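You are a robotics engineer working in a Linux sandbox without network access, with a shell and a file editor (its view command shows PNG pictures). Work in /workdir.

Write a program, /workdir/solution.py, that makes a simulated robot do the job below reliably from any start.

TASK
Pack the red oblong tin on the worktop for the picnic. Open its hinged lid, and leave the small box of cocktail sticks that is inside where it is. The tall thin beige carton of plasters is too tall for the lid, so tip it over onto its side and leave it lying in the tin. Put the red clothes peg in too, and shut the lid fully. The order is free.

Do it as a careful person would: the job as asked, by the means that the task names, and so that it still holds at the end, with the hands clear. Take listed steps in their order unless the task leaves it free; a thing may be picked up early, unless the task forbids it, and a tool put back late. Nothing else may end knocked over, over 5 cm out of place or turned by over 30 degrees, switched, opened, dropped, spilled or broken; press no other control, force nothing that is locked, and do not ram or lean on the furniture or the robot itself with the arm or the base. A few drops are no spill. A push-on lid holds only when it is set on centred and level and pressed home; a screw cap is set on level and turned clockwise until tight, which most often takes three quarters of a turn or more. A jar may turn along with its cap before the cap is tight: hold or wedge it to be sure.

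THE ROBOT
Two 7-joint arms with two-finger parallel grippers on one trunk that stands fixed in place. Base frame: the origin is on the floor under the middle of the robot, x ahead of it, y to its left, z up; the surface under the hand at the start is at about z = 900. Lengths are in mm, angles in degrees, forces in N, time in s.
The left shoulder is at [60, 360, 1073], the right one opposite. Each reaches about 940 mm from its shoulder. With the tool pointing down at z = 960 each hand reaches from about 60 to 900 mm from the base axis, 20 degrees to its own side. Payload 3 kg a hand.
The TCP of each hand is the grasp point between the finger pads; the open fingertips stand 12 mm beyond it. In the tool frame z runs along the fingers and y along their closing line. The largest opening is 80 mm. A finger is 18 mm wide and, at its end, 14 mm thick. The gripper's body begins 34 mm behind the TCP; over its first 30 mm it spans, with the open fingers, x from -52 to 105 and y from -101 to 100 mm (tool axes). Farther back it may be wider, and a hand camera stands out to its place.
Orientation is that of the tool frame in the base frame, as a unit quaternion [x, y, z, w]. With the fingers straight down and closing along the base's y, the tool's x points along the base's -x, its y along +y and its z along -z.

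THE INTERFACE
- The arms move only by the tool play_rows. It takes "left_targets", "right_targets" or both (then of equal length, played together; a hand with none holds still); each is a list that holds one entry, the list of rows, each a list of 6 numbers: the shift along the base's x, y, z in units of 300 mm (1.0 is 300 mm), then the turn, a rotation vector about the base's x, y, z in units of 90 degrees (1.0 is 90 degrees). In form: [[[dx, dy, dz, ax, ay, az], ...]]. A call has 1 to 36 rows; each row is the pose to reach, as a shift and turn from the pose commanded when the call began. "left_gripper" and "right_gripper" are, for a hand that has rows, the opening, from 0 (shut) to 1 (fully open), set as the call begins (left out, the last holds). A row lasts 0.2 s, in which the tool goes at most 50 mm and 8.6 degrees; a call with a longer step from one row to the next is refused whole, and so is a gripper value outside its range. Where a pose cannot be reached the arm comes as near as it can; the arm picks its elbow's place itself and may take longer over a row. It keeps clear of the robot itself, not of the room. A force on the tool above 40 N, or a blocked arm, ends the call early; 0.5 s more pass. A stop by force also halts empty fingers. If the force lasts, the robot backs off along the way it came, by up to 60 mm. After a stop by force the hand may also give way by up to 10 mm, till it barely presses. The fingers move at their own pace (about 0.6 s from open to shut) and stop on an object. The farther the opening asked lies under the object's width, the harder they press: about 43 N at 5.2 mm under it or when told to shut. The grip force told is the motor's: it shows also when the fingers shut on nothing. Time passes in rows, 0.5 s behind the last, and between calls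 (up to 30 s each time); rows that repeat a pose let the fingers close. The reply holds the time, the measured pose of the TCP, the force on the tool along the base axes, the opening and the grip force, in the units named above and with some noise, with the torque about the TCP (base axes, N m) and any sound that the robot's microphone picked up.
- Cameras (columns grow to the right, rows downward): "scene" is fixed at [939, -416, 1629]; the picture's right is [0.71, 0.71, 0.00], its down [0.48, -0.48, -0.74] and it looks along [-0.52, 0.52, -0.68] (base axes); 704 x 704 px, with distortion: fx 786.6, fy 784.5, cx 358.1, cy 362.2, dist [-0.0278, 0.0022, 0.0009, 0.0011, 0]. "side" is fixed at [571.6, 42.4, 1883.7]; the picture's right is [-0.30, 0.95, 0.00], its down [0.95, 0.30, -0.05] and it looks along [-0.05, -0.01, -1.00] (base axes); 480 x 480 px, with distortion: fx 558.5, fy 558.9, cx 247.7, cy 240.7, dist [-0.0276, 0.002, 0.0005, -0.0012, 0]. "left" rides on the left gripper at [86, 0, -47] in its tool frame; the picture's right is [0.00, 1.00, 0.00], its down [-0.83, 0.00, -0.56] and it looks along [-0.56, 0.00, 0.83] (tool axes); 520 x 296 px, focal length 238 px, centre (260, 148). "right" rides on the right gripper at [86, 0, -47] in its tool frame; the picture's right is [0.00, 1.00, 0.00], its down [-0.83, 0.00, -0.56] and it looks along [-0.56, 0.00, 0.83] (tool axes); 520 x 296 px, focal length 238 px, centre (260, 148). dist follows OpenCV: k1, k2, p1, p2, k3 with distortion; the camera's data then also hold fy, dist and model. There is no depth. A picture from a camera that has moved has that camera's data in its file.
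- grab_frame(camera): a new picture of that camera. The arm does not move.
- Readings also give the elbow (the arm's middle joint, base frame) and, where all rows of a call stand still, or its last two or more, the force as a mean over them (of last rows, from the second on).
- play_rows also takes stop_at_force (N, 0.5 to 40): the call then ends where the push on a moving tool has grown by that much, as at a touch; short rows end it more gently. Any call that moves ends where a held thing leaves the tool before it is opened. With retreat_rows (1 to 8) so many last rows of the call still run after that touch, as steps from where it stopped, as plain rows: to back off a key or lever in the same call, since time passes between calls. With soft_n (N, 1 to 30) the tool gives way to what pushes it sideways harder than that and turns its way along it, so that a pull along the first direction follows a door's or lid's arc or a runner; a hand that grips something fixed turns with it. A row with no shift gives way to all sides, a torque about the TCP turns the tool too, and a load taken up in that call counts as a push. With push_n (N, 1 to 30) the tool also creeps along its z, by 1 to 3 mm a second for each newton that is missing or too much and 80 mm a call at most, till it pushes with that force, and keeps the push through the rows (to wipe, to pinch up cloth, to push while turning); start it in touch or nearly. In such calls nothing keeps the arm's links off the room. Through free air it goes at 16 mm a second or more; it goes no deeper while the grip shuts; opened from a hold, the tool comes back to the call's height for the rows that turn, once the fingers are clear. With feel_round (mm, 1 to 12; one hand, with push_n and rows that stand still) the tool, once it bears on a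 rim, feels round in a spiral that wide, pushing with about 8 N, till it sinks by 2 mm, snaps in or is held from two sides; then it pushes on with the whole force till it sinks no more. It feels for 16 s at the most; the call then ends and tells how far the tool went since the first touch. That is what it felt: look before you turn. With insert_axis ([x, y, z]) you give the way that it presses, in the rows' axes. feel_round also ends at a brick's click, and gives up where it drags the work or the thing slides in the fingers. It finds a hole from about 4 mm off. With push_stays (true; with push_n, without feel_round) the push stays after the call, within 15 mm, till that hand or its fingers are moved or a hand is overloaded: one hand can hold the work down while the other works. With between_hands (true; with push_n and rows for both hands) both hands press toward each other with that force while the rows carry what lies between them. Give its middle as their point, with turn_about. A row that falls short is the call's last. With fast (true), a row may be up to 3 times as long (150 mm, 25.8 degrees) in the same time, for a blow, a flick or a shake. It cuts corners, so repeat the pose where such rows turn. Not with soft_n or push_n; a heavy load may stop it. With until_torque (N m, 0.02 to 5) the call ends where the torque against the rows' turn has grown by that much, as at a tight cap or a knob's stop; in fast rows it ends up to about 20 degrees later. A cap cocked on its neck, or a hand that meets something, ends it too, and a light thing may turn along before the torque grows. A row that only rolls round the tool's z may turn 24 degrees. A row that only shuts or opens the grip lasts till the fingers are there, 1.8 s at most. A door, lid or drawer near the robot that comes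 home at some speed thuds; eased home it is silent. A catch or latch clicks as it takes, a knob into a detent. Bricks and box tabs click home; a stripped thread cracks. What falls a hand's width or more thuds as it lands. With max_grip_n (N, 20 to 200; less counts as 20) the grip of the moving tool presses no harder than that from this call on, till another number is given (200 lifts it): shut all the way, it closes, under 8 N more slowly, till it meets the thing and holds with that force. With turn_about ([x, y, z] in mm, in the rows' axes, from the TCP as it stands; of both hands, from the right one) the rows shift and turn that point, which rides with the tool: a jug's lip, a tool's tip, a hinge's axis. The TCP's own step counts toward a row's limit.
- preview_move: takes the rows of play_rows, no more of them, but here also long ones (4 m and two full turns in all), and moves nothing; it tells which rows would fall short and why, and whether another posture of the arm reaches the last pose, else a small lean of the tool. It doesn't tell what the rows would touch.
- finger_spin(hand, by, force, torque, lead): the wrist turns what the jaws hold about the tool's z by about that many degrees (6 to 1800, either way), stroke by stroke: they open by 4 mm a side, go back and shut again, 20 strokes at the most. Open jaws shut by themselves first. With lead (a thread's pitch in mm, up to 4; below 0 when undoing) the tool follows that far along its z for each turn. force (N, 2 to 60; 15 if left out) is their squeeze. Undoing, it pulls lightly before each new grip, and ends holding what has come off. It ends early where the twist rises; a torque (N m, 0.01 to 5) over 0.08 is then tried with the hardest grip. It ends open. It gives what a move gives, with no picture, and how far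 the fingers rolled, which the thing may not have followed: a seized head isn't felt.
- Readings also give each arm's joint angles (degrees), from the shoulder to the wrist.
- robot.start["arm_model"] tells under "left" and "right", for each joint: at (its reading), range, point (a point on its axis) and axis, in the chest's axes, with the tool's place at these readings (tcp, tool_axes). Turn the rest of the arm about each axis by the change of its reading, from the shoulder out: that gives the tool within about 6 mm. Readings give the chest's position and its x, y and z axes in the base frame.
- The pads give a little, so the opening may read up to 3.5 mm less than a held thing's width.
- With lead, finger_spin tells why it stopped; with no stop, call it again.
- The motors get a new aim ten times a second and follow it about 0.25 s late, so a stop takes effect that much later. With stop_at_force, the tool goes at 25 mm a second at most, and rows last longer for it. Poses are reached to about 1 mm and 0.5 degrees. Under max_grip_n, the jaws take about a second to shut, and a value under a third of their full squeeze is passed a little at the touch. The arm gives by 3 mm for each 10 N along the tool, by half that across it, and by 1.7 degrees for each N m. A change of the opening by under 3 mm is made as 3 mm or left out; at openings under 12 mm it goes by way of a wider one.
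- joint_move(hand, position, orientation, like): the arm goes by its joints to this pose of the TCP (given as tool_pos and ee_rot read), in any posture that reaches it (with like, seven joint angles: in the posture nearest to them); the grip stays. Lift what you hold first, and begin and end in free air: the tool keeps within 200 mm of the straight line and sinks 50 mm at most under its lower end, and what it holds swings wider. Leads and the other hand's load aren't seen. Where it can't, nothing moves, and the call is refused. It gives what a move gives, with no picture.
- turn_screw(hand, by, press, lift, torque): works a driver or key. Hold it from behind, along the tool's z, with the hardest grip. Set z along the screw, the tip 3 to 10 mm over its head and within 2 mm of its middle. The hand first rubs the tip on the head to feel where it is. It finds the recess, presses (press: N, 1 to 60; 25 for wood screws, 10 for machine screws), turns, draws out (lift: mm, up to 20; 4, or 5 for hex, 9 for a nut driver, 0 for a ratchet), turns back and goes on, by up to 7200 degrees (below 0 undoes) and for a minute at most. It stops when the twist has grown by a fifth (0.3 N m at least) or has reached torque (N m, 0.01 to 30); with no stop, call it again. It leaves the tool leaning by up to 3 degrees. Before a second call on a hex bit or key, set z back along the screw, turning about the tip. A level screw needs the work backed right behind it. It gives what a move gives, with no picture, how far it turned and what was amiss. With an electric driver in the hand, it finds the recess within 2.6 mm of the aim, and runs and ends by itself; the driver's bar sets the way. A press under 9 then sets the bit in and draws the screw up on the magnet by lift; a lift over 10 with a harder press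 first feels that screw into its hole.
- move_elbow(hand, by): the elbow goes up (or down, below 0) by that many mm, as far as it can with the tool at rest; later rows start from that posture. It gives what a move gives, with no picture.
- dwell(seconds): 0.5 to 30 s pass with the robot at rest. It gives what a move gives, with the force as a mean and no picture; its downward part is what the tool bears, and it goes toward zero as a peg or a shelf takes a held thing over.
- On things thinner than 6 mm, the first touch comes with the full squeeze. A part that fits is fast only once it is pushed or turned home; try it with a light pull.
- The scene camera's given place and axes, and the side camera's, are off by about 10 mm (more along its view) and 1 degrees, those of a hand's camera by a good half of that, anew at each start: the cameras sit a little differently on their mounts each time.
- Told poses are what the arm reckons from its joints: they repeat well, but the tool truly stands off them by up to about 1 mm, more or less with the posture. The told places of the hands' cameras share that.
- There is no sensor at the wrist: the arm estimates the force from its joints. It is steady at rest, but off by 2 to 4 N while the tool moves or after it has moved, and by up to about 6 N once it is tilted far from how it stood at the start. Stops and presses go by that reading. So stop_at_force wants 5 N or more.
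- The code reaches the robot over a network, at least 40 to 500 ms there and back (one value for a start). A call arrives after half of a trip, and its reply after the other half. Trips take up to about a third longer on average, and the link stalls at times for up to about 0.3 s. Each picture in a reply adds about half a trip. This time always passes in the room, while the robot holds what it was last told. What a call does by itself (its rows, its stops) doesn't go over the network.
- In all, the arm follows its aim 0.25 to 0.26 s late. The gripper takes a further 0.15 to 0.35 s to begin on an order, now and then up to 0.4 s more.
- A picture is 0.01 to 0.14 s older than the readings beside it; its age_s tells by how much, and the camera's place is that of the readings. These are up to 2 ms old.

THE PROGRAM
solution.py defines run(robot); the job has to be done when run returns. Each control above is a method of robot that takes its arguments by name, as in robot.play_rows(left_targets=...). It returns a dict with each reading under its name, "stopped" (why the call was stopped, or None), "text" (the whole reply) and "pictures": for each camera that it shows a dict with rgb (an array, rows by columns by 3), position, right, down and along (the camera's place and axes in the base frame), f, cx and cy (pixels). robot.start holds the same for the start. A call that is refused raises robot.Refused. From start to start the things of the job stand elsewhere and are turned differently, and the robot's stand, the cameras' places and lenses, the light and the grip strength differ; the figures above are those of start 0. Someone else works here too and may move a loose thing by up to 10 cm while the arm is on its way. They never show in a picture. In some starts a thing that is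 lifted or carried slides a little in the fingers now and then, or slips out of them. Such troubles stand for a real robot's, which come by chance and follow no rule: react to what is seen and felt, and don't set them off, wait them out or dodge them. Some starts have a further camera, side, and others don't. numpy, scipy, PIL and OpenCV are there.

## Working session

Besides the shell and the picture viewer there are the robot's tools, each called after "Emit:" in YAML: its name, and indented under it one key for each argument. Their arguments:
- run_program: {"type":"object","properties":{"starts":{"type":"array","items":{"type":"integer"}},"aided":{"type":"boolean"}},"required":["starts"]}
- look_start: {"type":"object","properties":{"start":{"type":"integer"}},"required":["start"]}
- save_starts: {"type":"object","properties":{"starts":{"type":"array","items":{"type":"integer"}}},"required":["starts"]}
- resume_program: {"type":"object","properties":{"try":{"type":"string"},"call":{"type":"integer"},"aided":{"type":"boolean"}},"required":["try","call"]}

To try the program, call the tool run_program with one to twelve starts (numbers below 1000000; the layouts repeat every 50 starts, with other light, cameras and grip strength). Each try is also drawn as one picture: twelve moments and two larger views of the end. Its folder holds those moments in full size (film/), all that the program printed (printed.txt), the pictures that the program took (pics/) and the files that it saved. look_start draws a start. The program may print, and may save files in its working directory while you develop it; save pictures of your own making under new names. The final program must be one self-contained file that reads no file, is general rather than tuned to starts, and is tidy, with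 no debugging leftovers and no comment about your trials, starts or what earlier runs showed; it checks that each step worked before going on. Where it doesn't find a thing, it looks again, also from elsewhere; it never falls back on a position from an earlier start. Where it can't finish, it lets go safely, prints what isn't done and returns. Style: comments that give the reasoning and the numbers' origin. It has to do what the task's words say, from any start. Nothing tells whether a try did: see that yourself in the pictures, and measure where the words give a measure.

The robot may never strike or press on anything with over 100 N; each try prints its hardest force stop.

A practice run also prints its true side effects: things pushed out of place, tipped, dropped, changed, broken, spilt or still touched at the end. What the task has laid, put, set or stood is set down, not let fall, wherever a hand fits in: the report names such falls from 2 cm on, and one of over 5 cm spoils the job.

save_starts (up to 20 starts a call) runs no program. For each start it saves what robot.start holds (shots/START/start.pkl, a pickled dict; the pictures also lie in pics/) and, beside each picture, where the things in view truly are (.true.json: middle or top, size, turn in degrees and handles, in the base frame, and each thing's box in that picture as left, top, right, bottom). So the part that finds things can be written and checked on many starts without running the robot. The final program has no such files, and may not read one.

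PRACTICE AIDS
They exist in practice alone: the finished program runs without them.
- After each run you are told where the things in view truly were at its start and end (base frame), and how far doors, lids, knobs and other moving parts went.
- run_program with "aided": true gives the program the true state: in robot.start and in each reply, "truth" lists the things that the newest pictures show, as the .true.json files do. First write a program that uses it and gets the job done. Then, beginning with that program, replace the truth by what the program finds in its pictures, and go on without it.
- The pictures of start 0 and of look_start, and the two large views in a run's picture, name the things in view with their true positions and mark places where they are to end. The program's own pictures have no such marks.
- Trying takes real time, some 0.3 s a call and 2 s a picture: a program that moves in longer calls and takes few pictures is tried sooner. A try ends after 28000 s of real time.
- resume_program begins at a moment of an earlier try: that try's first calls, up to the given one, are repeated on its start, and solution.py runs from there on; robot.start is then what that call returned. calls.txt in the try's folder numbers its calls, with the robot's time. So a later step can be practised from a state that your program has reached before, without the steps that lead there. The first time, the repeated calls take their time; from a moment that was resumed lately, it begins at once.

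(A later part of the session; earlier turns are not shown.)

Emit:
run_program:
  starts: [40,41,42,43,44,45,46,47,48,49]

```text
start 40: the program ran to its end; ended at 287 s after 110 calls; force stops 0; side effects: none; picture: runs/031_start40/film.png
truly, at the start (base frame, mm): crackers tin lid middle [626.0, 33.0, 985.0], turned to -0.0 degrees (shut 0.0, open 105.0); fabric plasters box middle [723.0, 221.0, 955.0], turned -124.0 degrees; clothes peg middle [723.0, -115.0, 905.0], turned 65.0 degrees; crackers tin middle [626.0, 34.0, 940.0], turned 8.0 degrees; milk jug middle [840.0, 202.0, 955.0], turned 130.0 degrees; yellow mug middle [826.0, 408.0, 948.0], turned 150.0 degrees
truly, at the end (base frame, mm): crackers tin lid middle [615.0, 112.0, 1045.0], turned to 104.8 degrees (shut 0.0, open 105.0); fabric plasters box middle [767.0, 148.0, 912.0], turned -124.0 degrees; crackers tin top [626.0, 28.0, 904.0], turned 8.0 degrees; clothes peg middle [647.0, 21.0, 909.0], turned 104.0 degrees; crackers tin middle [626.0, 28.0, 940.0], turned 8.0 degrees
truly, parts that move: crackers tin lid turns from 0 (shut) to 105 (open) degrees: -0 at the start, -0 to 104.8 on the way, 104.8 at the end; clothes peg jaw turns from 0 (shut) to 17 (open) degrees: -0 at the start, -0 to -0 on the way, -0 at the end; coffee mill drawer slides from 0 (shut) to 75 (open) mm: -0 at the start, -0 to -0 on the way, -0 at the end; baking drawer slides from 0 (shut) to 380 (open) mm: 0 at the start, 0 to 0 on the way, 0 at the end; milk frother button slides from 0 (shut) to 3 (open) mm: -0 at the start, -0 to -0 on the way, -0 at the end; egg boiler switch turns from 0 (shut) to 30 (open) degrees: -0 at the start, -0 to -0 on the way, -0 at the end
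Looking again: the left hand met something or lost what it held.
Not done: packing the carton, shutting the lid on them; no hand can bring the carton into the tin.

start 41: the program ran to its end; ended at 1254 s after 401 calls; force stops 0; side effects: clothes peg was let fall 3 cm into its place; picture: runs/031_start41/film.png
truly, at the start (base frame, mm): crackers tin lid middle [568.0, -165.0, 985.0], turned to -0.0 degrees (shut 0.0, open 105.0); fabric plasters box middle [559.0, 393.0, 955.0], turned -107.0 degrees; clothes peg middle [555.0, -414.0, 905.0], turned 99.0 degrees; crackers tin middle [567.0, -165.0, 940.0], turned 82.0 degrees; clothes peg jaw middle [563.0, -413.0, 905.0], turned to -0.0 degrees (shut 0.0, open 17.0)
truly, at the end (base frame, mm): crackers tin lid middle [572.0, -164.0, 985.0], turned to -0.0 degrees (shut 0.0, open 105.0); fabric plasters box middle [567.0, -199.0, 939.0], turned 6.0 degrees; clothes peg middle [581.0, -147.0, 906.0], turned -7.0 degrees; crackers tin middle [572.0, -164.0, 940.0], turned 83.0 degrees
truly, parts that move: crackers tin lid turns from 0 (shut) to 105 (open) degrees: -0 at the start, -0 to 104.5 on the way, -0 at the end; clothes peg jaw turns from 0 (shut) to 17 (open) degrees: -0 at the start, -0 to -0 on the way, -0 at the end; coffee mill crank turns from 0 (shut) to 360 (open) degrees: 0 at the start, 0 to 0 on the way, 0 at the end; citrus press lever turns from -75 (shut) to 0 (open) degrees: -75 at the start, -75 to -75 on the way, -75 at the end; egg boiler switch turns from 0 (shut) to 30 (open) degrees: -0 at the start, -0 to -0 on the way, -0 at the end; linen top drawer slides from 0 (shut) to 380 (open) mm: 0 at the start, 0 to 0 on the way, 0 at the end;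 coffee mill drawer slides from 0 (shut) to 75 (open) mm: -0 at the start, -0 to -0 on the way, -0 at the end; baking drawer slides from 0 (shut) to 380 (open) mm: 0 at the start, 0 to 0 on the way, 0 at the end
Looking again: the left hand met something or lost what it held.
Looking again: the right hand met something or lost what it held.
Looking again: the peg isn't in the fingers as it should be.
Looking again: the right hand met something or lost what it held.
Looking again: the left hand met something or lost what it held.

start 42: the program ran to its end; ended at 319 s after 134 calls; force stops 0; side effects: none; picture: runs/031_start42/film.png
truly, at the start (base frame, mm): crackers tin lid middle [591.0, -72.0, 985.0], turned to -0.0 degrees (shut 0.0, open 105.0); fabric plasters box middle [718.0, 79.0, 955.0], turned -3.0 degrees; clothes peg middle [589.0, -492.0, 905.0], turned -152.0 degrees; crackers tin middle [591.0, -73.0, 940.0], turned 171.0 degrees
truly, at the end (base frame, mm): crackers tin lid middle [591.0, -69.0, 985.0], turned to -0.0 degrees (shut 0.0, open 105.0); fabric plasters box middle [626.0, -74.0, 939.0], turned -44.0 degrees; crackers tin top [591.0, -69.0, 904.0], turned 170.0 degrees; clothes peg middle [571.0, -62.0, 909.0], turned 86.0 degrees; crackers tin middle [591.0, -69.0, 940.0], turned 170.0 degrees
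truly, parts that move: crackers tin lid turns from 0 (shut) to 105 (open) degrees: -0 at the start, -0 to 105 on the way, -0 at the end; clothes peg jaw turns from 0 (shut) to 17 (open) degrees: -0 at the start, -0 to -0 on the way, -0 at the end; egg boiler switch turns from 0 (shut) to 30 (open) degrees: -0 at the start, -0 to -0 on the way, -0 at the end; coffee mill drawer slides from 0 (shut) to 75 (open) mm: -0 at the start, -0 to -0 on the way, -0 at the end; baking drawer slides from 0 (shut) to 380 (open) mm: 0 at the start, 0 to 0 on the way, 0 at the end; milk frother button slides from 0 (shut) to 3 (open) mm: -0 at the start, -0 to -0 on the way, -0 at the end; tub drawer slides from 0 (shut) to 380 (open) mm: 0 at the start, 0 to 0 on the way, 0 at the end

start 43: the program ran to its end; ended at 283 s after 118 calls; force stops 0; side effects: none; picture: runs/031_start43/film.png
truly, at the start (base frame, mm): crackers tin lid middle [637.0, -236.0, 985.0], turned to -0.0 degrees (shut 0.0, open 105.0); fabric plasters box middle [695.0, 315.0, 955.0], turned -140.0 degrees; clothes peg middle [654.0, -500.0, 905.0], turned 88.0 degrees; crackers tin middle [637.0, -237.0, 940.0], turned 175.0 degrees
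truly, at the end (base frame, mm): crackers tin lid middle [637.0, -233.0, 985.0], turned to -0.0 degrees (shut 0.0, open 105.0); fabric plasters box middle [674.0, -234.0, 939.0], turned 115.0 degrees; clothes peg middle [625.0, -220.0, 909.0], turned -93.0 degrees; crackers tin middle [637.0, -234.0, 940.0], turned 175.0 degrees
truly, parts that move: crackers tin lid turns from 0 (shut) to 105 (open) degrees: -0 at the start, -0 to 105 on the way, -0 at the end; clothes peg jaw turns from 0 (shut) to 17 (open) degrees: -0 at the start, -0 to -0 on the way, -0 at the end; coffee mill crank turns from 0 (shut) to 360 (open) degrees: 0 at the start, 0 to 0 on the way, 0 at the end; citrus press lever turns from -75 (shut) to 0 (open) degrees: -75 at the start, -75 to -75 on the way, -75 at the end; egg boiler switch turns from 0 (shut) to 30 (open) degrees: -0 at the start, -0 to -0 on the way, -0 at the end; milk frother button slides from 0 (shut) to 3 (open) mm: -0 at the start, -0 to -0 on the way, -0 at the end; coffee mill drawer slides from 0 (shut) to 75 (open) mm: -0 at the start, -0 to -0 on the way, -0 at the end; egg boiler lid turns from 0 (shut) to 92 (open) degrees: -0 at the start, -0 to -0 on the way, -0 at the end

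start 44: the program ran to its end; ended at 315 s after 132 calls; force stops 0; side effects: none; picture: runs/031_start44/film.png
truly, at the start (base frame, mm): crackers tin lid middle [636.0, -69.0, 985.0], turned to -0.0 degrees (shut 0.0, open 105.0); fabric plasters box middle [529.0, 127.0, 955.0], turned 48.0 degrees; clothes peg middle [624.0, -469.0, 905.0], turned 18.0 degrees; crackers tin middle [636.0, -69.0, 940.0], turned -138.0 degrees
truly, at the end (base frame, mm): crackers tin lid middle [632.0, -64.0, 985.0], turned to -0.0 degrees (shut 0.0, open 105.0); fabric plasters box middle [659.0, -40.0, 939.0], turned -177.0 degrees; crackers tin top [633.0, -65.0, 904.0], turned -137.0 degrees; clothes peg middle [616.0, -76.0, 909.0], turned 140.0 degrees; crackers tin middle [633.0, -65.0, 940.0], turned -137.0 degrees
truly, parts that move: crackers tin lid turns from 0 (shut) to 105 (open) degrees: -0 at the start, -0 to 103.9 on the way, -0 at the end; clothes peg jaw turns from 0 (shut) to 17 (open) degrees: -0 at the start, -0 to -0 on the way, -0 at the end; coffee mill crank turns from 0 (shut) to 360 (open) degrees: 0 at the start, 0 to 0 on the way, 0 at the end; citrus press lever turns from -75 (shut) to 0 (open) degrees: -75 at the start, -75 to -75 on the way, -75 at the end; egg boiler switch turns from 0 (shut) to 30 (open) degrees: -0 at the start, -0 to -0 on the way, -0 at the end; coffee mill drawer slides from 0 (shut) to 75 (open) mm: -0 at the start, -0 to -0 on the way, -0 at the end; egg boiler lid turns from 0 (shut) to 92 (open) degrees: -0 at the start, -0 to -0 on the way, -0 at the end

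start 45: the program ran to its end; ended at 287 s after 113 calls; force stops 0; side effects: none; picture: runs/031_start45/film.png
truly, at the start (base frame, mm): crackers tin lid middle [586.0, -102.0, 985.0], turned to -0.0 degrees (shut 0.0, open 105.0); fabric plasters box middle [606.0, 134.0, 955.0], turned 63.0 degrees; clothes peg middle [651.0, -384.0, 905.0], turned 106.0 degrees; crackers tin middle [585.0, -102.0, 940.0], turned 60.0 degrees; clothes peg jaw middle [659.0, -383.0, 905.0], turned to -0.0 degrees (shut 0.0, open 17.0)
truly, at the end (base frame, mm): crackers tin lid middle [587.0, -104.0, 985.0], turned to -0.0 degrees (shut 0.0, open 105.0); fabric plasters box middle [569.0, -135.0, 939.0], turned 157.0 degrees; clothes peg middle [612.0, -97.0, 909.0], turned -26.0 degrees; crackers tin middle [587.0, -103.0, 940.0], turned 60.0 degrees
truly, parts that move: crackers tin lid turns from 0 (shut) to 105 (open) degrees: -0 at the start, -0 to 104.8 on the way, -0 at the end; clothes peg jaw turns from 0 (shut) to 17 (open) degrees: -0 at the start, -0 to -0 on the way, -0 at the end; coffee mill drawer slides from 0 (shut) to 75 (open) mm: -0 at the start, -0 to -0 on the way, -0 at the end; coffee mill crank turns from 0 (shut) to 360 (open) degrees: 0 at the start, 0 to 0 on the way, 0 at the end; linen top drawer slides from 0 (shut) to 380 (open) mm: 0 at the start, 0 to 0 on the way, 0 at the end

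start 46: the program ran to its end; ended at 411 s after 164 calls; force stops 0; side effects: none; picture: runs/031_start46/film.png
truly, at the start (base frame, mm): crackers tin lid middle [641.0, 22.0, 985.0], turned to -0.0 degrees (shut 0.0, open 105.0); fabric plasters box middle [659.0, 372.0, 955.0], turned 44.0 degrees; clothes peg middle [578.0, -239.0, 905.0], turned 47.0 degrees; crackers tin middle [642.0, 22.0, 940.0], turned -57.0 degrees; clothes peg jaw middle [583.0, -246.0, 905.0], turned to -0.0 degrees (shut 0.0, open 17.0)
truly, at the end (base frame, mm): crackers tin lid middle [637.0, 18.0, 985.0], turned to -0.0 degrees (shut 0.0, open 105.0); fabric plasters box middle [618.0, 47.0, 939.0], turned 81.0 degrees; clothes peg middle [634.0, -6.0, 909.0], turned 36.0 degrees; crackers tin middle [638.0, 18.0, 940.0], turned -57.0 degrees
truly, parts that move: crackers tin lid turns from 0 (shut) to 105 (open) degrees: -0 at the start, -0 to 103.8 on the way, -0 at the end; clothes peg jaw turns from 0 (shut) to 17 (open) degrees: -0 at the start, -0 to -0 on the way, -0 at the end; linen top drawer slides from 0 (shut) to 380 (open) mm: 0 at the start, 0 to 0 on the way, 0 at the end; baking drawer slides from 0 (shut) to 380 (open) mm: 0 at the start, 0 to 0 on the way, 0 at the end; coffee mill drawer slides from 0 (shut) to 75 (open) mm: -0 at the start, -0 to -0 on the way, -0 at the end; tub drawer slides from 0 (shut) to 380 (open) mm: 0 at the start, 0 to 0 on the way, 0 at the end; linen second drawer slides from 0 (shut) to 380 (open) mm: 0 at the start, 0 to 0 on the way, 0 at the end
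Looking again: the peg isn't in the fingers as it should be.

start 47: the program ran to its end; ended at 375 s after 126 calls; force stops 0; side effects: none; picture: runs/031_start47/film.png
truly, at the start (base frame, mm): crackers tin lid middle [742.0, -153.0, 985.0], turned to -0.0 degrees (shut 0.0, open 105.0); fabric plasters box middle [602.0, 234.0, 955.0], turned -118.0 degrees; clothes peg middle [577.0, -334.0, 905.0], turned -119.0 degrees; crackers tin middle [742.0, -152.0, 940.0], turned -5.0 degrees; clothes peg jaw middle [570.0, -329.0, 905.0], turned to -0.0 degrees (shut 0.0, open 17.0)
truly, at the end (base frame, mm): crackers tin lid middle [742.0, -154.0, 985.0], turned to -0.0 degrees (shut 0.0, open 105.0); fabric plasters box middle [708.0, -150.0, 939.0], turned -83.0 degrees; clothes peg middle [737.0, -157.0, 909.0], turned -95.0 degrees; crackers tin middle [742.0, -153.0, 940.0], turned -5.0 degrees
truly, parts that move: crackers tin lid turns from 0 (shut) to 105 (open) degrees: -0 at the start, -0 to 104.3 on the way, -0 at the end; clothes peg jaw turns from 0 (shut) to 17 (open) degrees: -0 at the start, -0 to -0 on the way, -0 at the end; baking drawer slides from 0 (shut) to 380 (open) mm: 0 at the start, 0 to 0 on the way, 0 at the end; egg boiler switch turns from 0 (shut) to 30 (open) degrees: -0 at the start, -0 to -0 on the way, -0 at the end; egg boiler lid turns from 0 (shut) to 92 (open) degrees: -0 at the start, -0 to -0 on the way, -0 at the end; linen second drawer slides from 0 (shut) to 380 (open) mm: 0 at the start, 0 to 0 on the way, 0 at the end; coffee mill crank turns from 0 (shut) to 360 (open) degrees: 0 at the start, 0 to 0 on the way, 0 at the end; coffee mill drawer slides from 0 (shut) to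 75 (open) mm: -0 at the start, -0 to -0 on the way, -0 at the end

start 48: the program ran to its end; ended at 331 s after 138 calls; force stops 0; side effects: none; picture: runs/031_start48/film.png
truly, at the start (base frame, mm): crackers tin lid middle [583.0, 18.0, 985.0], turned to -0.0 degrees (shut 0.0, open 105.0); fabric plasters box middle [603.0, 275.0, 955.0], turned -77.0 degrees; clothes peg middle [721.0, -191.0, 905.0], turned -171.0 degrees; crackers tin middle [583.0, 18.0, 940.0], turned 46.0 degrees; clothes peg jaw middle [720.0, -183.0, 905.0], turned to -0.0 degrees (shut 0.0, open 17.0); juice glass middle [840.0, -170.0, 945.0], turned 0.0 degrees; egg middle [824.0, -298.0, 931.0], turned 0.0 degrees
truly, at the end (base frame, mm): crackers tin lid middle [586.0, 14.0, 985.0], turned to -0.0 degrees (shut 0.0, open 105.0); fabric plasters box middle [562.0, -11.0, 939.0], turned -71.0 degrees; crackers tin top [586.0, 15.0, 904.0], turned 46.0 degrees; clothes peg middle [603.0, 27.0, 909.0], turned -39.0 degrees; crackers tin middle [586.0, 15.0, 940.0], turned 46.0 degrees
truly, parts that move: crackers tin lid turns from 0 (shut) to 105 (open) degrees: -0 at the start, -0 to 105 on the way, -0 at the end; clothes peg jaw turns from 0 (shut) to 17 (open) degrees: -0 at the start, -0 to -0 on the way, -0 at the end; coffee mill drawer slides from 0 (shut) to 75 (open) mm: -0 at the start, -0 to -0 on the way, -0 at the end; egg boiler switch turns from 0 (shut) to 30 (open) degrees: -0 at the start, -0 to -0 on the way, -0 at the end; linen top drawer slides from 0 (shut) to 380 (open) mm: 0 at the start, 0 to 0 on the way, 0 at the end; baking drawer slides from 0 (shut) to 380 (open) mm: 0 at the start, 0 to 0 on the way,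 0 at the end; milk frother button slides from 0 (shut) to 3 (open) mm: -0 at the start, -0 to -0 on the way, -0 at the end

start 49: the program ran to its end; ended at 362 s after 136 calls; force stops 0; side effects: none; picture: runs/031_start49/film.png
truly, at the start (base frame, mm): crackers tin lid middle [607.0, 9.0, 985.0], turned to -0.0 degrees (shut 0.0, open 105.0); fabric plasters box middle [525.0, 357.0, 955.0], turned -95.0 degrees; clothes peg middle [607.0, -415.0, 905.0], turned -3.0 degrees; crackers tin middle [607.0, 8.0, 940.0], turned 147.0 degrees; clothes peg jaw middle [606.0, -423.0, 905.0], turned to -0.0 degrees (shut 0.0, open 17.0); egg middle [824.0, -348.0, 931.0], turned 0.0 degrees; juice glass middle [840.0, -220.0, 945.0], turned 0.0 degrees; milk jug middle [840.0, 202.0, 955.0], turned 130.0 degrees
truly, at the end (base frame, mm): crackers tin lid middle [610.0, 14.0, 985.0], turned to -0.0 degrees (shut 0.0, open 105.0); fabric plasters box middle [638.0, -7.0, 939.0], turned 87.0 degrees; clothes peg middle [602.0, 38.0, 909.0], turned 60.0 degrees; crackers tin middle [609.0, 14.0, 940.0], turned 147.0 degrees
truly, parts that move: crackers tin lid turns from 0 (shut) to 105 (open) degrees: -0 at the start, -0 to 104.7 on the way, -0 at the end; clothes peg jaw turns from 0 (shut) to 17 (open) degrees: -0 at the start, -0 to -0 on the way, -0 at the end; egg boiler switch turns from 0 (shut) to 30 (open) degrees: -0 at the start, -0 to -0 on the way, -0 at the end; baking drawer slides from 0 (shut) to 380 (open) mm: 0 at the start, 0 to 0 on the way, 0 at the end; milk frother button slides from 0 (shut) to 3 (open) mm: -0 at the start, -0 to -0 on the way, -0 at the end; coffee mill drawer slides from 0 (shut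) to 75 (open) mm: -0 at the start, -0 to -0 on the way, -0 at the end; coffee mill crank turns from 0 (shut) to 360 (open) degrees: 0 at the start, 0 to 0 on the way, 0 at the end
```

```bash
cd /workdir; cmp solution.py my/final.py && echo same; wc -l solution.py parts/*.py; ls runs | tail -12; ls runs/031_start40
```

```text
same
  1504 solution.py
    83 parts/10_base.py
    50 parts/20_things.py
   188 parts/30_view.py
   148 parts/40_find.py
   139 parts/50_arm.py
   409 parts/60_plan.py
    97 parts/70_robot.py
   408 parts/80_job.py
  3026 total
030_start12
030_start21
031_start40
031_start41
031_start42
031_start43
031_start44
031_start45
031_start46
031_start47
031_start48
031_start49
calls.txt
film
film.png
pics
printed.txt
solution.py
```

View /workdir/runs/031_start40/film.png

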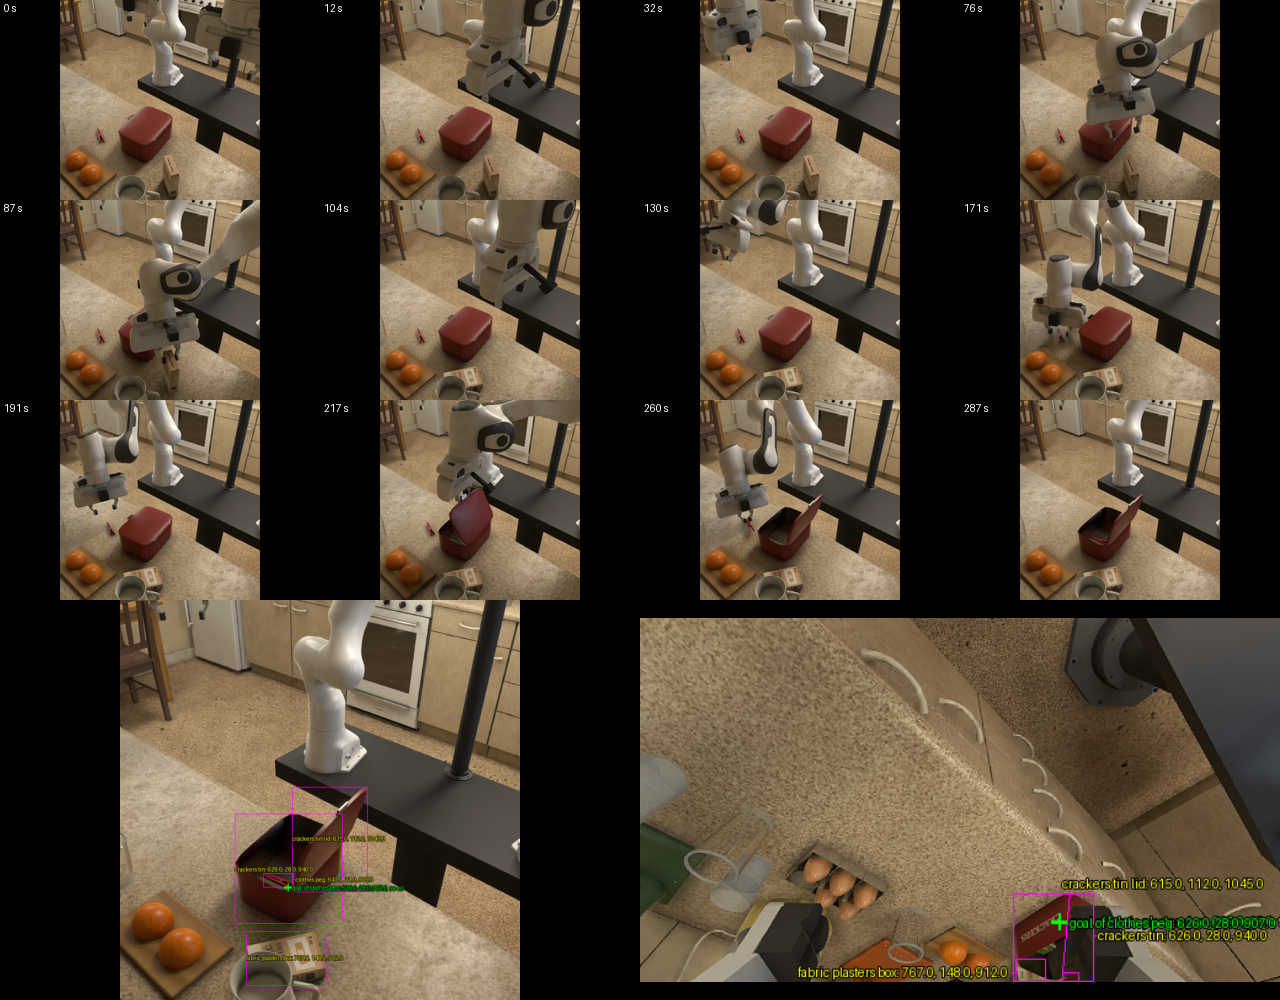

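```bash
cd /workdir; cat runs/031_start40/printed.txt; cat runs/031_start40/calls.txt | cut -c1-220 | head -120
```

```text
Looking again: the left hand met something or lost what it held.
Not done: packing the carton, shutting the lid on them; no hand can bring the carton into the tin.
1 3.3 s play_rows
2 5.7 s play_rows
3 5.8 s grab_frame
4 8.4 s play_rows
5 8.5 s grab_frame
6 12.0 s play_rows
7 12.1 s grab_frame
8 15.7 s play_rows
9 15.8 s grab_frame
10 20.5 s play_rows
11 21.3 s play_rows
12 25.8 s play_rows
13 25.9 s grab_frame
14 28.4 s play_rows
15 28.5 s grab_frame
16 32.0 s play_rows
17 32.1 s grab_frame
18 35.7 s play_rows
19 35.8 s grab_frame
20 70.5 s play_rows
21 71.3 s play_rows
22 71.4 s preview_move
23 75.6 s play_rows
24 77.1 s play_rows
25 77.2 s grab_frame
26 80.9 s play_rows
27 82.3 s play_rows
28 85.7 s play_rows
29 87.3 s play_rows
30 89.3 s play_rows
31 91.5 s play_rows
32 96.1 s play_rows
33 98.1 s play_rows
34 98.2 s grab_frame
35 100.7 s play_rows
36 100.8 s grab_frame
37 104.3 s play_rows
38 104.4 s grab_frame
39 108.1 s play_rows
40 108.2 s grab_frame
41 112.9 s play_rows
42 113.7 s play_rows
43 117.4 s play_rows
44 117.5 s grab_frame
45 120.7 s play_rows
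46 120.8 s grab_frame
47 125.0 s play_rows
48 125.8 s play_rows
49 125.9 s grab_frame
50 129.6 s play_rows
51 129.7 s grab_frame
52 159.8 s preview_move
53 164.5 s play_rows
54 165.7 s play_rows
55 166.9 s play_rows
56 167.0 s grab_frame
57 170.6 s play_rows
58 171.8 s play_rows
59 175.8 s play_rows
60 177.2 s play_rows
61 178.2 s play_rows
62 180.8 s play_rows
63 182.7 s play_rows
64 182.8 s grab_frame
65 184.7 s play_rows
66 187.7 s play_rows
67 191.3 s play_rows
68 191.4 s grab_frame
69 195.8 s play_rows
70 198.8 s play_rows
71 198.9 s preview_move
72 202.7 s play_rows
73 203.5 s play_rows
74 203.6 s grab_frame
75 204.9 s play_rows
76 207.5 s play_rows
77 210.3 s play_rows
78 216.5 s play_rows
79 218.4 s play_rows
80 221.0 s play_rows
81 223.0 s play_rows
82 223.9 s preview_move
83 224.8 s play_rows
84 224.9 s grab_frame
85 226.7 s play_rows
86 229.6 s play_rows
87 234.0 s play_rows
88 235.8 s play_rows
89 238.3 s play_rows
90 238.4 s grab_frame
91 246.5 s play_rows
92 246.6 s preview_move
93 249.6 s play_rows
94 250.8 s play_rows
95 250.9 s grab_frame
96 254.5 s play_rows
97 255.7 s play_rows
98 258.9 s play_rows
99 260.4 s play_rows
100 262.2 s play_rows
101 264.9 s play_rows
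102 265.0 s grab_frame
103 270.0 s play_rows
104 270.8 s play_rows
105 273.4 s play_rows
106 276.8 s play_rows
107 277.9 s play_rows
108 279.8 s play_rows
109 279.9 s grab_frame
110 287.3 s play_rows
```

View /workdir/runs/031_start41/film.png

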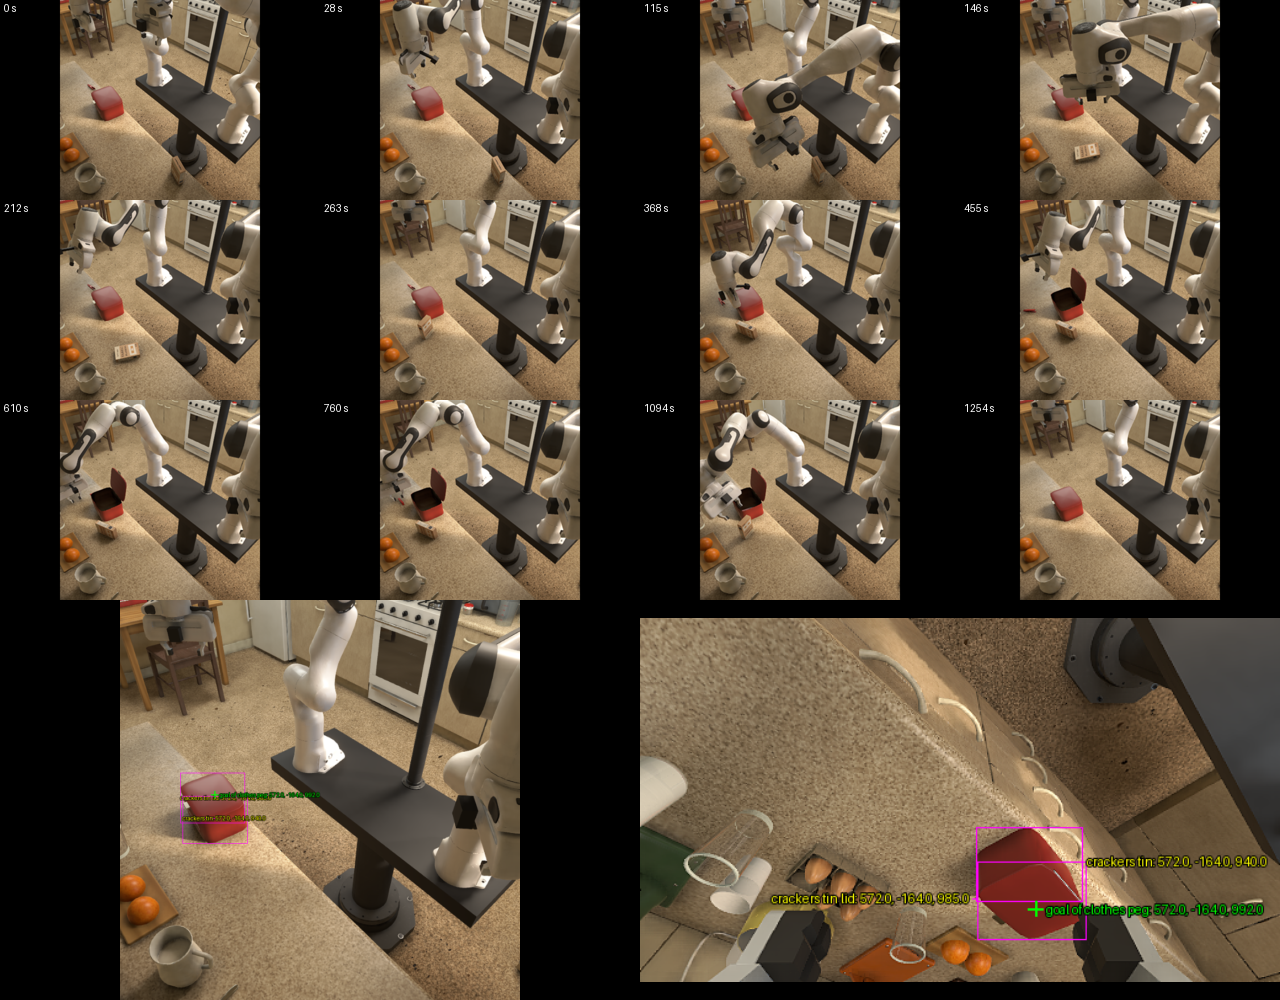

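```bash
cd /workdir; for k in 41 42 43 44 45 46 47 48 49; do echo "== $k"; cat runs/031_start$k/printed.txt; tail -1 runs/031_start$k/calls.txt; ls runs/031_start$k/film | tail -3; done
```

```text
== 41
Looking again: the left hand met something or lost what it held.
Looking again: the right hand met something or lost what it held.
Looking again: the peg isn't in the fingers as it should be.
Looking again: the right hand met something or lost what it held.
Looking again: the left hand met something or lost what it held.
401 1253.5 s play_rows
09_760s.png
10_1094s.png
11_1254s.png
== 42
134 319.2 s play_rows
09_226s.png
10_272s.png
11_319s.png
== 43
118 283.3 s play_rows
09_217s.png
10_244s.png
11_283s.png
== 44
132 315.0 s play_rows
09_246s.png
10_275s.png
11_315s.png
== 45
113 286.4 s play_rows
09_211s.png
10_256s.png
11_287s.png
== 46
Looking again: the peg isn't in the fingers as it should be.
164 411.1 s play_rows
09_313s.png
10_368s.png
11_411s.png
== 47
126 374.6 s play_rows
09_286s.png
10_319s.png
11_375s.png
== 48
138 330.9 s play_rows
09_233s.png
10_280s.png
11_331s.png
== 49
136 362.3 s play_rows
09_260s.png
10_310s.png
11_362s.png
```

```bash
cd /workdir; cat parts/10_base.py parts/20_things.py parts/50_arm.py
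```

```text
"""Pack the picnic tin: carton of plasters on its side, clothes peg, lid shut."""
import itertools
from collections import namedtuple

import cv2
import numpy as np
from scipy import ndimage
from scipy.optimize import least_squares
from scipy.spatial.transform import Rotation

Y, Z = np.eye(3)[1:]
TOP = 900.0                     # the worktop's height, from the task
SIDE = {"left": 1, "right": -1}


class Mishap(Exception):
    """A step went wrong; after a fresh look it is tried again."""


class GiveUp(Exception):
    """A step can't be done; the message says which."""


# ---------------------------------------------------------------- geometry
# A pose is a 4 x 4 matrix in mm. These functions also take and give stacks.

inverse = np.linalg.inv


def shift(x=0.0, y=0.0, z=0.0):
    place = np.stack(np.broadcast_arrays(x, y, z), -1)
    pose = np.tile(np.eye(4), (*place.shape[:-1], 1, 1))
    pose[..., :3, 3] = place
    return pose


def turn(axis, degrees):
    shape = np.shape(degrees)
    pose = shift(np.zeros(shape))
    rotation = Rotation.from_rotvec(np.outer(np.radians(degrees), axis))
    pose[..., :3, :3] = rotation.as_matrix().reshape(*shape, 3, 3)
    return pose


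def placed(x, y, z, yaw):
    return shift(x, y, z) @ turn(Z, yaw)


def heading(pose):
    return np.degrees(np.arctan2(pose[..., 1, 0], pose[..., 0, 0]))


def apply(pose, points):
    return points @ np.swapaxes(pose[..., :3, :3], -1, -2) + pose[..., None, :3, 3]


def unit(v):
    return v / np.maximum(np.linalg.norm(v, axis=-1, keepdims=True), 1e-9)


def grid(*axes):
    return np.array(list(itertools.product(*axes)), float)


def cuboid(size):
    return grid(*[(-s / 2, s / 2) for s in size])


def prism(quarter, low, high):
    """Corners of an upright prism, from a quarter of its symmetric outline."""
    return np.array([(x * i, y * j, z) for x, y in quarter for i, j, z in grid((-1, 1), (-1, 1), (low, high))])


def apart(a, b):
    """The level distance between two poses."""
    return np.linalg.norm((a - b)[..., :2, 3], axis=-1)


def mismatch(a, b, points):
    """How far the points lie apart at most between two poses."""
    return np.linalg.norm(apply(a, points) - apply(b, points), axis=-1).max(-1)


# ------------------------------------------------------------ the things
# Sizes are measured on the things; where they stand is always found afresh.

# The tin's frame lies on the worktop under its middle, with x toward the tab.
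TIN_OUTLINE = [(65, 45), (64, 63), (59.5, 80.5), (41.5, 89), (20, 90)]
RIM, LID_TOP, FLOOR = 80.0, 88.5, 4.0
ON_LID = TOP + LID_TOP + 1.5    # with a margin, as the fingers must not press on the lid
BODY, LID = prism(TIN_OUTLINE, 0, RIM), prism(TIN_OUTLINE, RIM, LID_TOP)
HINGE = shift(-65.5, 0, 82)
TAB = (12, 28, 4)
STEEP = 68.0                    # up to this angle, a pull on the tab is mostly upward
AJAR = 90.0                     # a lid under this angle overhangs the tin
OPEN = 104.0                    # the hinge's stop is at 105 degrees

# A loose thing's frame lies at its middle, with z up and y along the line on
# which the fingers shut. The carton's size thus tells how it stands.
UPRIGHT, ON_SIDE, FLAT = (70, 25, 110), (110, 25, 70), (110, 70, 25)
STICKS = (75, 40, 25)
PEG = (72, 17, 11)              # x runs from the jaws to the spread handles
PEG_SHAPE = np.array([(x, y * j, z) for x, y in ((-36, 3.2), (-15, 6.2), (36, 8.5))
                      for j, z in grid((-1, 1), (-5.5, 5.5))])

Thing = namedtuple("Thing", "pose size")


def lid_pose(tin, angle):
    return tin @ HINGE @ turn(-Y, angle) @ inverse(HINGE)


def shape_of(size):
    return PEG_SHAPE if size == PEG else cuboid(size)


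def solid(thing):
    return apply(thing.pose, shape_of(thing.size))


def base_of(thing):
    return solid(thing)[:, 2].min()


def settled(thing):
    """How a thing that is let go in this pose comes to rest: on its lowest face."""
    pose, size = thing
    yaw = heading(pose @ turn(Z, 90)) - 90
    if size != PEG and abs(pose[2, 0]) > 0.7:       # tipped about y
        size, yaw = (UPRIGHT, yaw + 90) if size == FLAT else (ON_SIDE, yaw)
    return Thing(placed(*pose[:2, 3], base_of(thing) + size[2] / 2, yaw), size)


# ------------------------------------------------------------------ the arm
# From the robot's arm model: the tool's axis passes the forearm's end at 88 mm,
# 207 mm behind the TCP; upper arm and forearm are 327 and 393 mm long.

def shoulder(hand):
    return np.array([60, 360 * SIDE[hand], 1073])


def wrist_frame(hand, places, axes):
    """For TCP places and tool axes: a frame at the forearm's end, with z along the tool
    and x toward it, and the sine of the wrist's bend. The elbow is taken to be up."""
    knuckle = places - 207 * axes
    out = knuckle - shoulder(hand)
    span = np.clip(np.linalg.norm(out, axis=-1, keepdims=True) - 75, 200, 719)
    dip = np.arccos((span ** 2 + 393 ** 2 - 327 ** 2) / (2 * span * 393)) + np.radians(12)
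    out = unit(out)
    forearm = np.cos(dip) * out - np.sin(dip) * unit(Z - out[..., 2:] * out)
    across = np.cross(axes, forearm)
    toward = unit(np.cross(across, axes))
    frame = shift(*np.moveaxis(knuckle - 88 * toward, -1, 0))
    frame[..., :3, :3] = np.stack([toward, unit(across), axes], -1)
    return frame, np.linalg.norm(across, axis=-1)


def last_joint(hand, poses):
    """The last joint's angle, which can go from -209 to 119 degrees."""
    frame, _ = wrist_frame(hand, poses[..., :3, 3], poses[..., :3, 2])
    return (SIDE[hand] * (180 - heading(inverse(frame) @ poses)) + 225) % 360 - 225


def spare_reach(hand, frame):
    return 712 - np.linalg.norm(frame[..., :3, 3] - shoulder(hand), axis=-1)


def ease(hand, poses):
    """The least reserve, in mm of reach or degrees of a wrist joint; below 0 is too little."""
    frame, bend = wrist_frame(hand, poses[..., :3, 3], poses[..., :3, 2])
    roll = 156 - abs(last_joint(hand, poses) + 45)
    return np.minimum.reduce([spare_reach(hand, frame), roll, np.degrees(np.arcsin(np.minimum(bend, 1))) - 25])


def leaning(lean, flip=0):
    """A tool that points down, its body leaning toward +x; unflipped, the camera is on -x."""
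    return turn(Y, np.add(lean, 180)) @ turn(Z, flip)


# The hand and wrist as balls (x, y, z, radius), after the task's figures and the pictures.
PALM = np.vstack([grid((-14, 0, 14), np.linspace(-89, 89, 17), [-45], [12]),
                  grid([0], np.linspace(-72, 72, 7), (-66, -92), [31]),
                  grid([-36], (-6, 6), (-52, -68, -84), [17]),          # the black box
                  [(93, 0, -58, 22), (70, 0, -80, 10), (50, 0, -95, 10)],       # camera and stalk
                  grid([0], [0], (-130, -165, -205, -245), [47]),
                  grid([0], (-62, 62), [-130], [32])])
FINGER = np.vstack([grid((-5, 5), (4, 10), (7.5, 1, -6), [4.5]), grid([0], (9, 17), (-18, -28), [10])])
WRIST = np.array([(44, 0, 0, 49), (0, -12, 0, 48), (0, 20, 0, 50), (0, 55, 0, 52), (0, 86, 0, 47), (-50, 70, -22, 48)])


def hand_balls(opening):
    finger = FINGER + (0, opening / 2, 0, 0)
    return np.vstack([PALM, finger, finger * (1, -1, 1, 1)])


def thing_balls(thing):
    """Balls of 5 mm that fill a thing's box, close enough for no wall to pass between."""
    points = grid(*[np.linspace(5 - s / 2, s / 2 - 5, int(s / 15) + 2) for s in thing.size])
    return np.pad(apply(thing.pose, points), ((0, 0), (0, 1)), constant_values=5)


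def gap(centres, radii, boxes):
    """The least distance from a set of balls to the boxes, for each of a stack of sets."""
    least = np.full(centres.shape[:-2], np.inf)
    for pose, size in boxes:
        out = abs((centres - pose[:3, 3]) @ pose[:3, :3]) - np.divide(size, 2)
        outside = np.maximum(out, 0)
        distance = np.sqrt(np.einsum("...i,...i", outside, outside)) + np.minimum(out.max(-1), 0)
        least = np.minimum(least, (distance - radii).min(-1))
    return least


def clearance(hand, poses, balls, boxes):
    frame, _ = wrist_frame(hand, poses[..., :3, 3], poses[..., :3, 2])
    wrist = WRIST[:, :3] * (1, SIDE[hand], 1)       # its motor stands out toward the other arm
    centres = np.concatenate([apply(poses, balls[:, :3]), apply(frame, wrist)], -2)
    return gap(centres, np.r_[balls[:, 3], WRIST[:, 3]], boxes)


def line(a, b, mm=20.0, degrees=4.0):
    """Poses on the straight way from a (left out) to b."""
    move = b[:3, 3] - a[:3, 3]
    spin = Rotation.from_matrix(b[:3, :3] @ a[:3, :3].T).as_rotvec(degrees=True)
    count = int(max(np.linalg.norm(move) / mm, np.linalg.norm(spin) / degrees)) + 1
    share = np.arange(1, count + 1)[:, None] / count
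    poses = shift(*(a[:3, 3] + share * move).T)
    poses[:, :3, :3] = Rotation.from_rotvec(share * spin, degrees=True).as_matrix() @ a[:3, :3]
    return poses


def sweep(hand, a, b, height, bow):
    """Three legs from a to b: up to a height, across on a way that bows out sideways, down.

    The last joint turns evenly on the way across, so it never meets its stops, and
    places out of reach are drawn in toward the shoulder."""
    def poses(places, share):
        axes = unit(a[:3, 2] + share * (b[:3, 2] - a[:3, 2]))
        beyond = np.maximum(-spare_reach(hand, wrist_frame(hand, places, axes)[0]), 0)[:, None]
        places = places - 1.15 * beyond * unit((places - shoulder(hand)) * (1, 1, 0))
        made = wrist_frame(hand, places, axes)[0] @ turn(Z, 180 - SIDE[hand] * (first + share[:, 0] * (last - first)))
        made[:, :3, 3] = places
        return made

    def shares(count):
        return np.linspace(0, 1, int(count) + 2)[:, None]

    first, last = last_joint(hand, a), last_joint(hand, b)
    start, end = a[:3, 3], b[:3, 3]
    up, over = (np.maximum(p, (-np.inf, -np.inf, height)) for p in (start, end))
    tilt = np.degrees(np.arccos(np.clip(a[:3, 2] @ b[:3, 2], -1, 1)))
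    rise, fall = shares((up - start)[2] / 20), shares((over - end)[2] / 20)
    cross = shares(max(np.hypot(np.linalg.norm(over - up), 2.5 * bow) / 20, np.hypot(last - first, tilt) / 4))
    aside = bow * np.sin(np.pi * cross) * unit(np.cross(Z, over - up))
    return (poses(start + rise * (up - start), 0 * rise), poses(up + cross * (over - up) + aside, cross),
            poses(over + fall * (end - over), 0 * fall + 1))


def route(hand, a, b, balls, boxes, heights, over_x=-np.inf):
    """The lowest and straightest clear sweep from a to b that stays beyond over_x, or None.

    Across, it keeps 12 mm from everything; up and down may be as tight as the ends are."""
    tight = np.minimum(clearance(hand, np.array([a, b]), balls, boxes) - 1, 1.5)
    over_x = min(over_x, a[0, 3] - 5, b[0, 3] - 5)
    for height, bow in sorted(grid(heights, (0, 70, -70, 140, -140)), key=lambda c: c[0] + 0.5 * abs(c[1])):
        legs = sweep(hand, a, b, height, bow)
        if legs[1][:, 0, 3].min() >= over_x and all(
                ease(hand, legs[i][1:]).min() > -6 and clearance(hand, legs[i], balls, boxes).min() > need
                for i, need in ((1, 12), (0, tight[0]), (2, tight[1]))):
            return legs
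    return None
```

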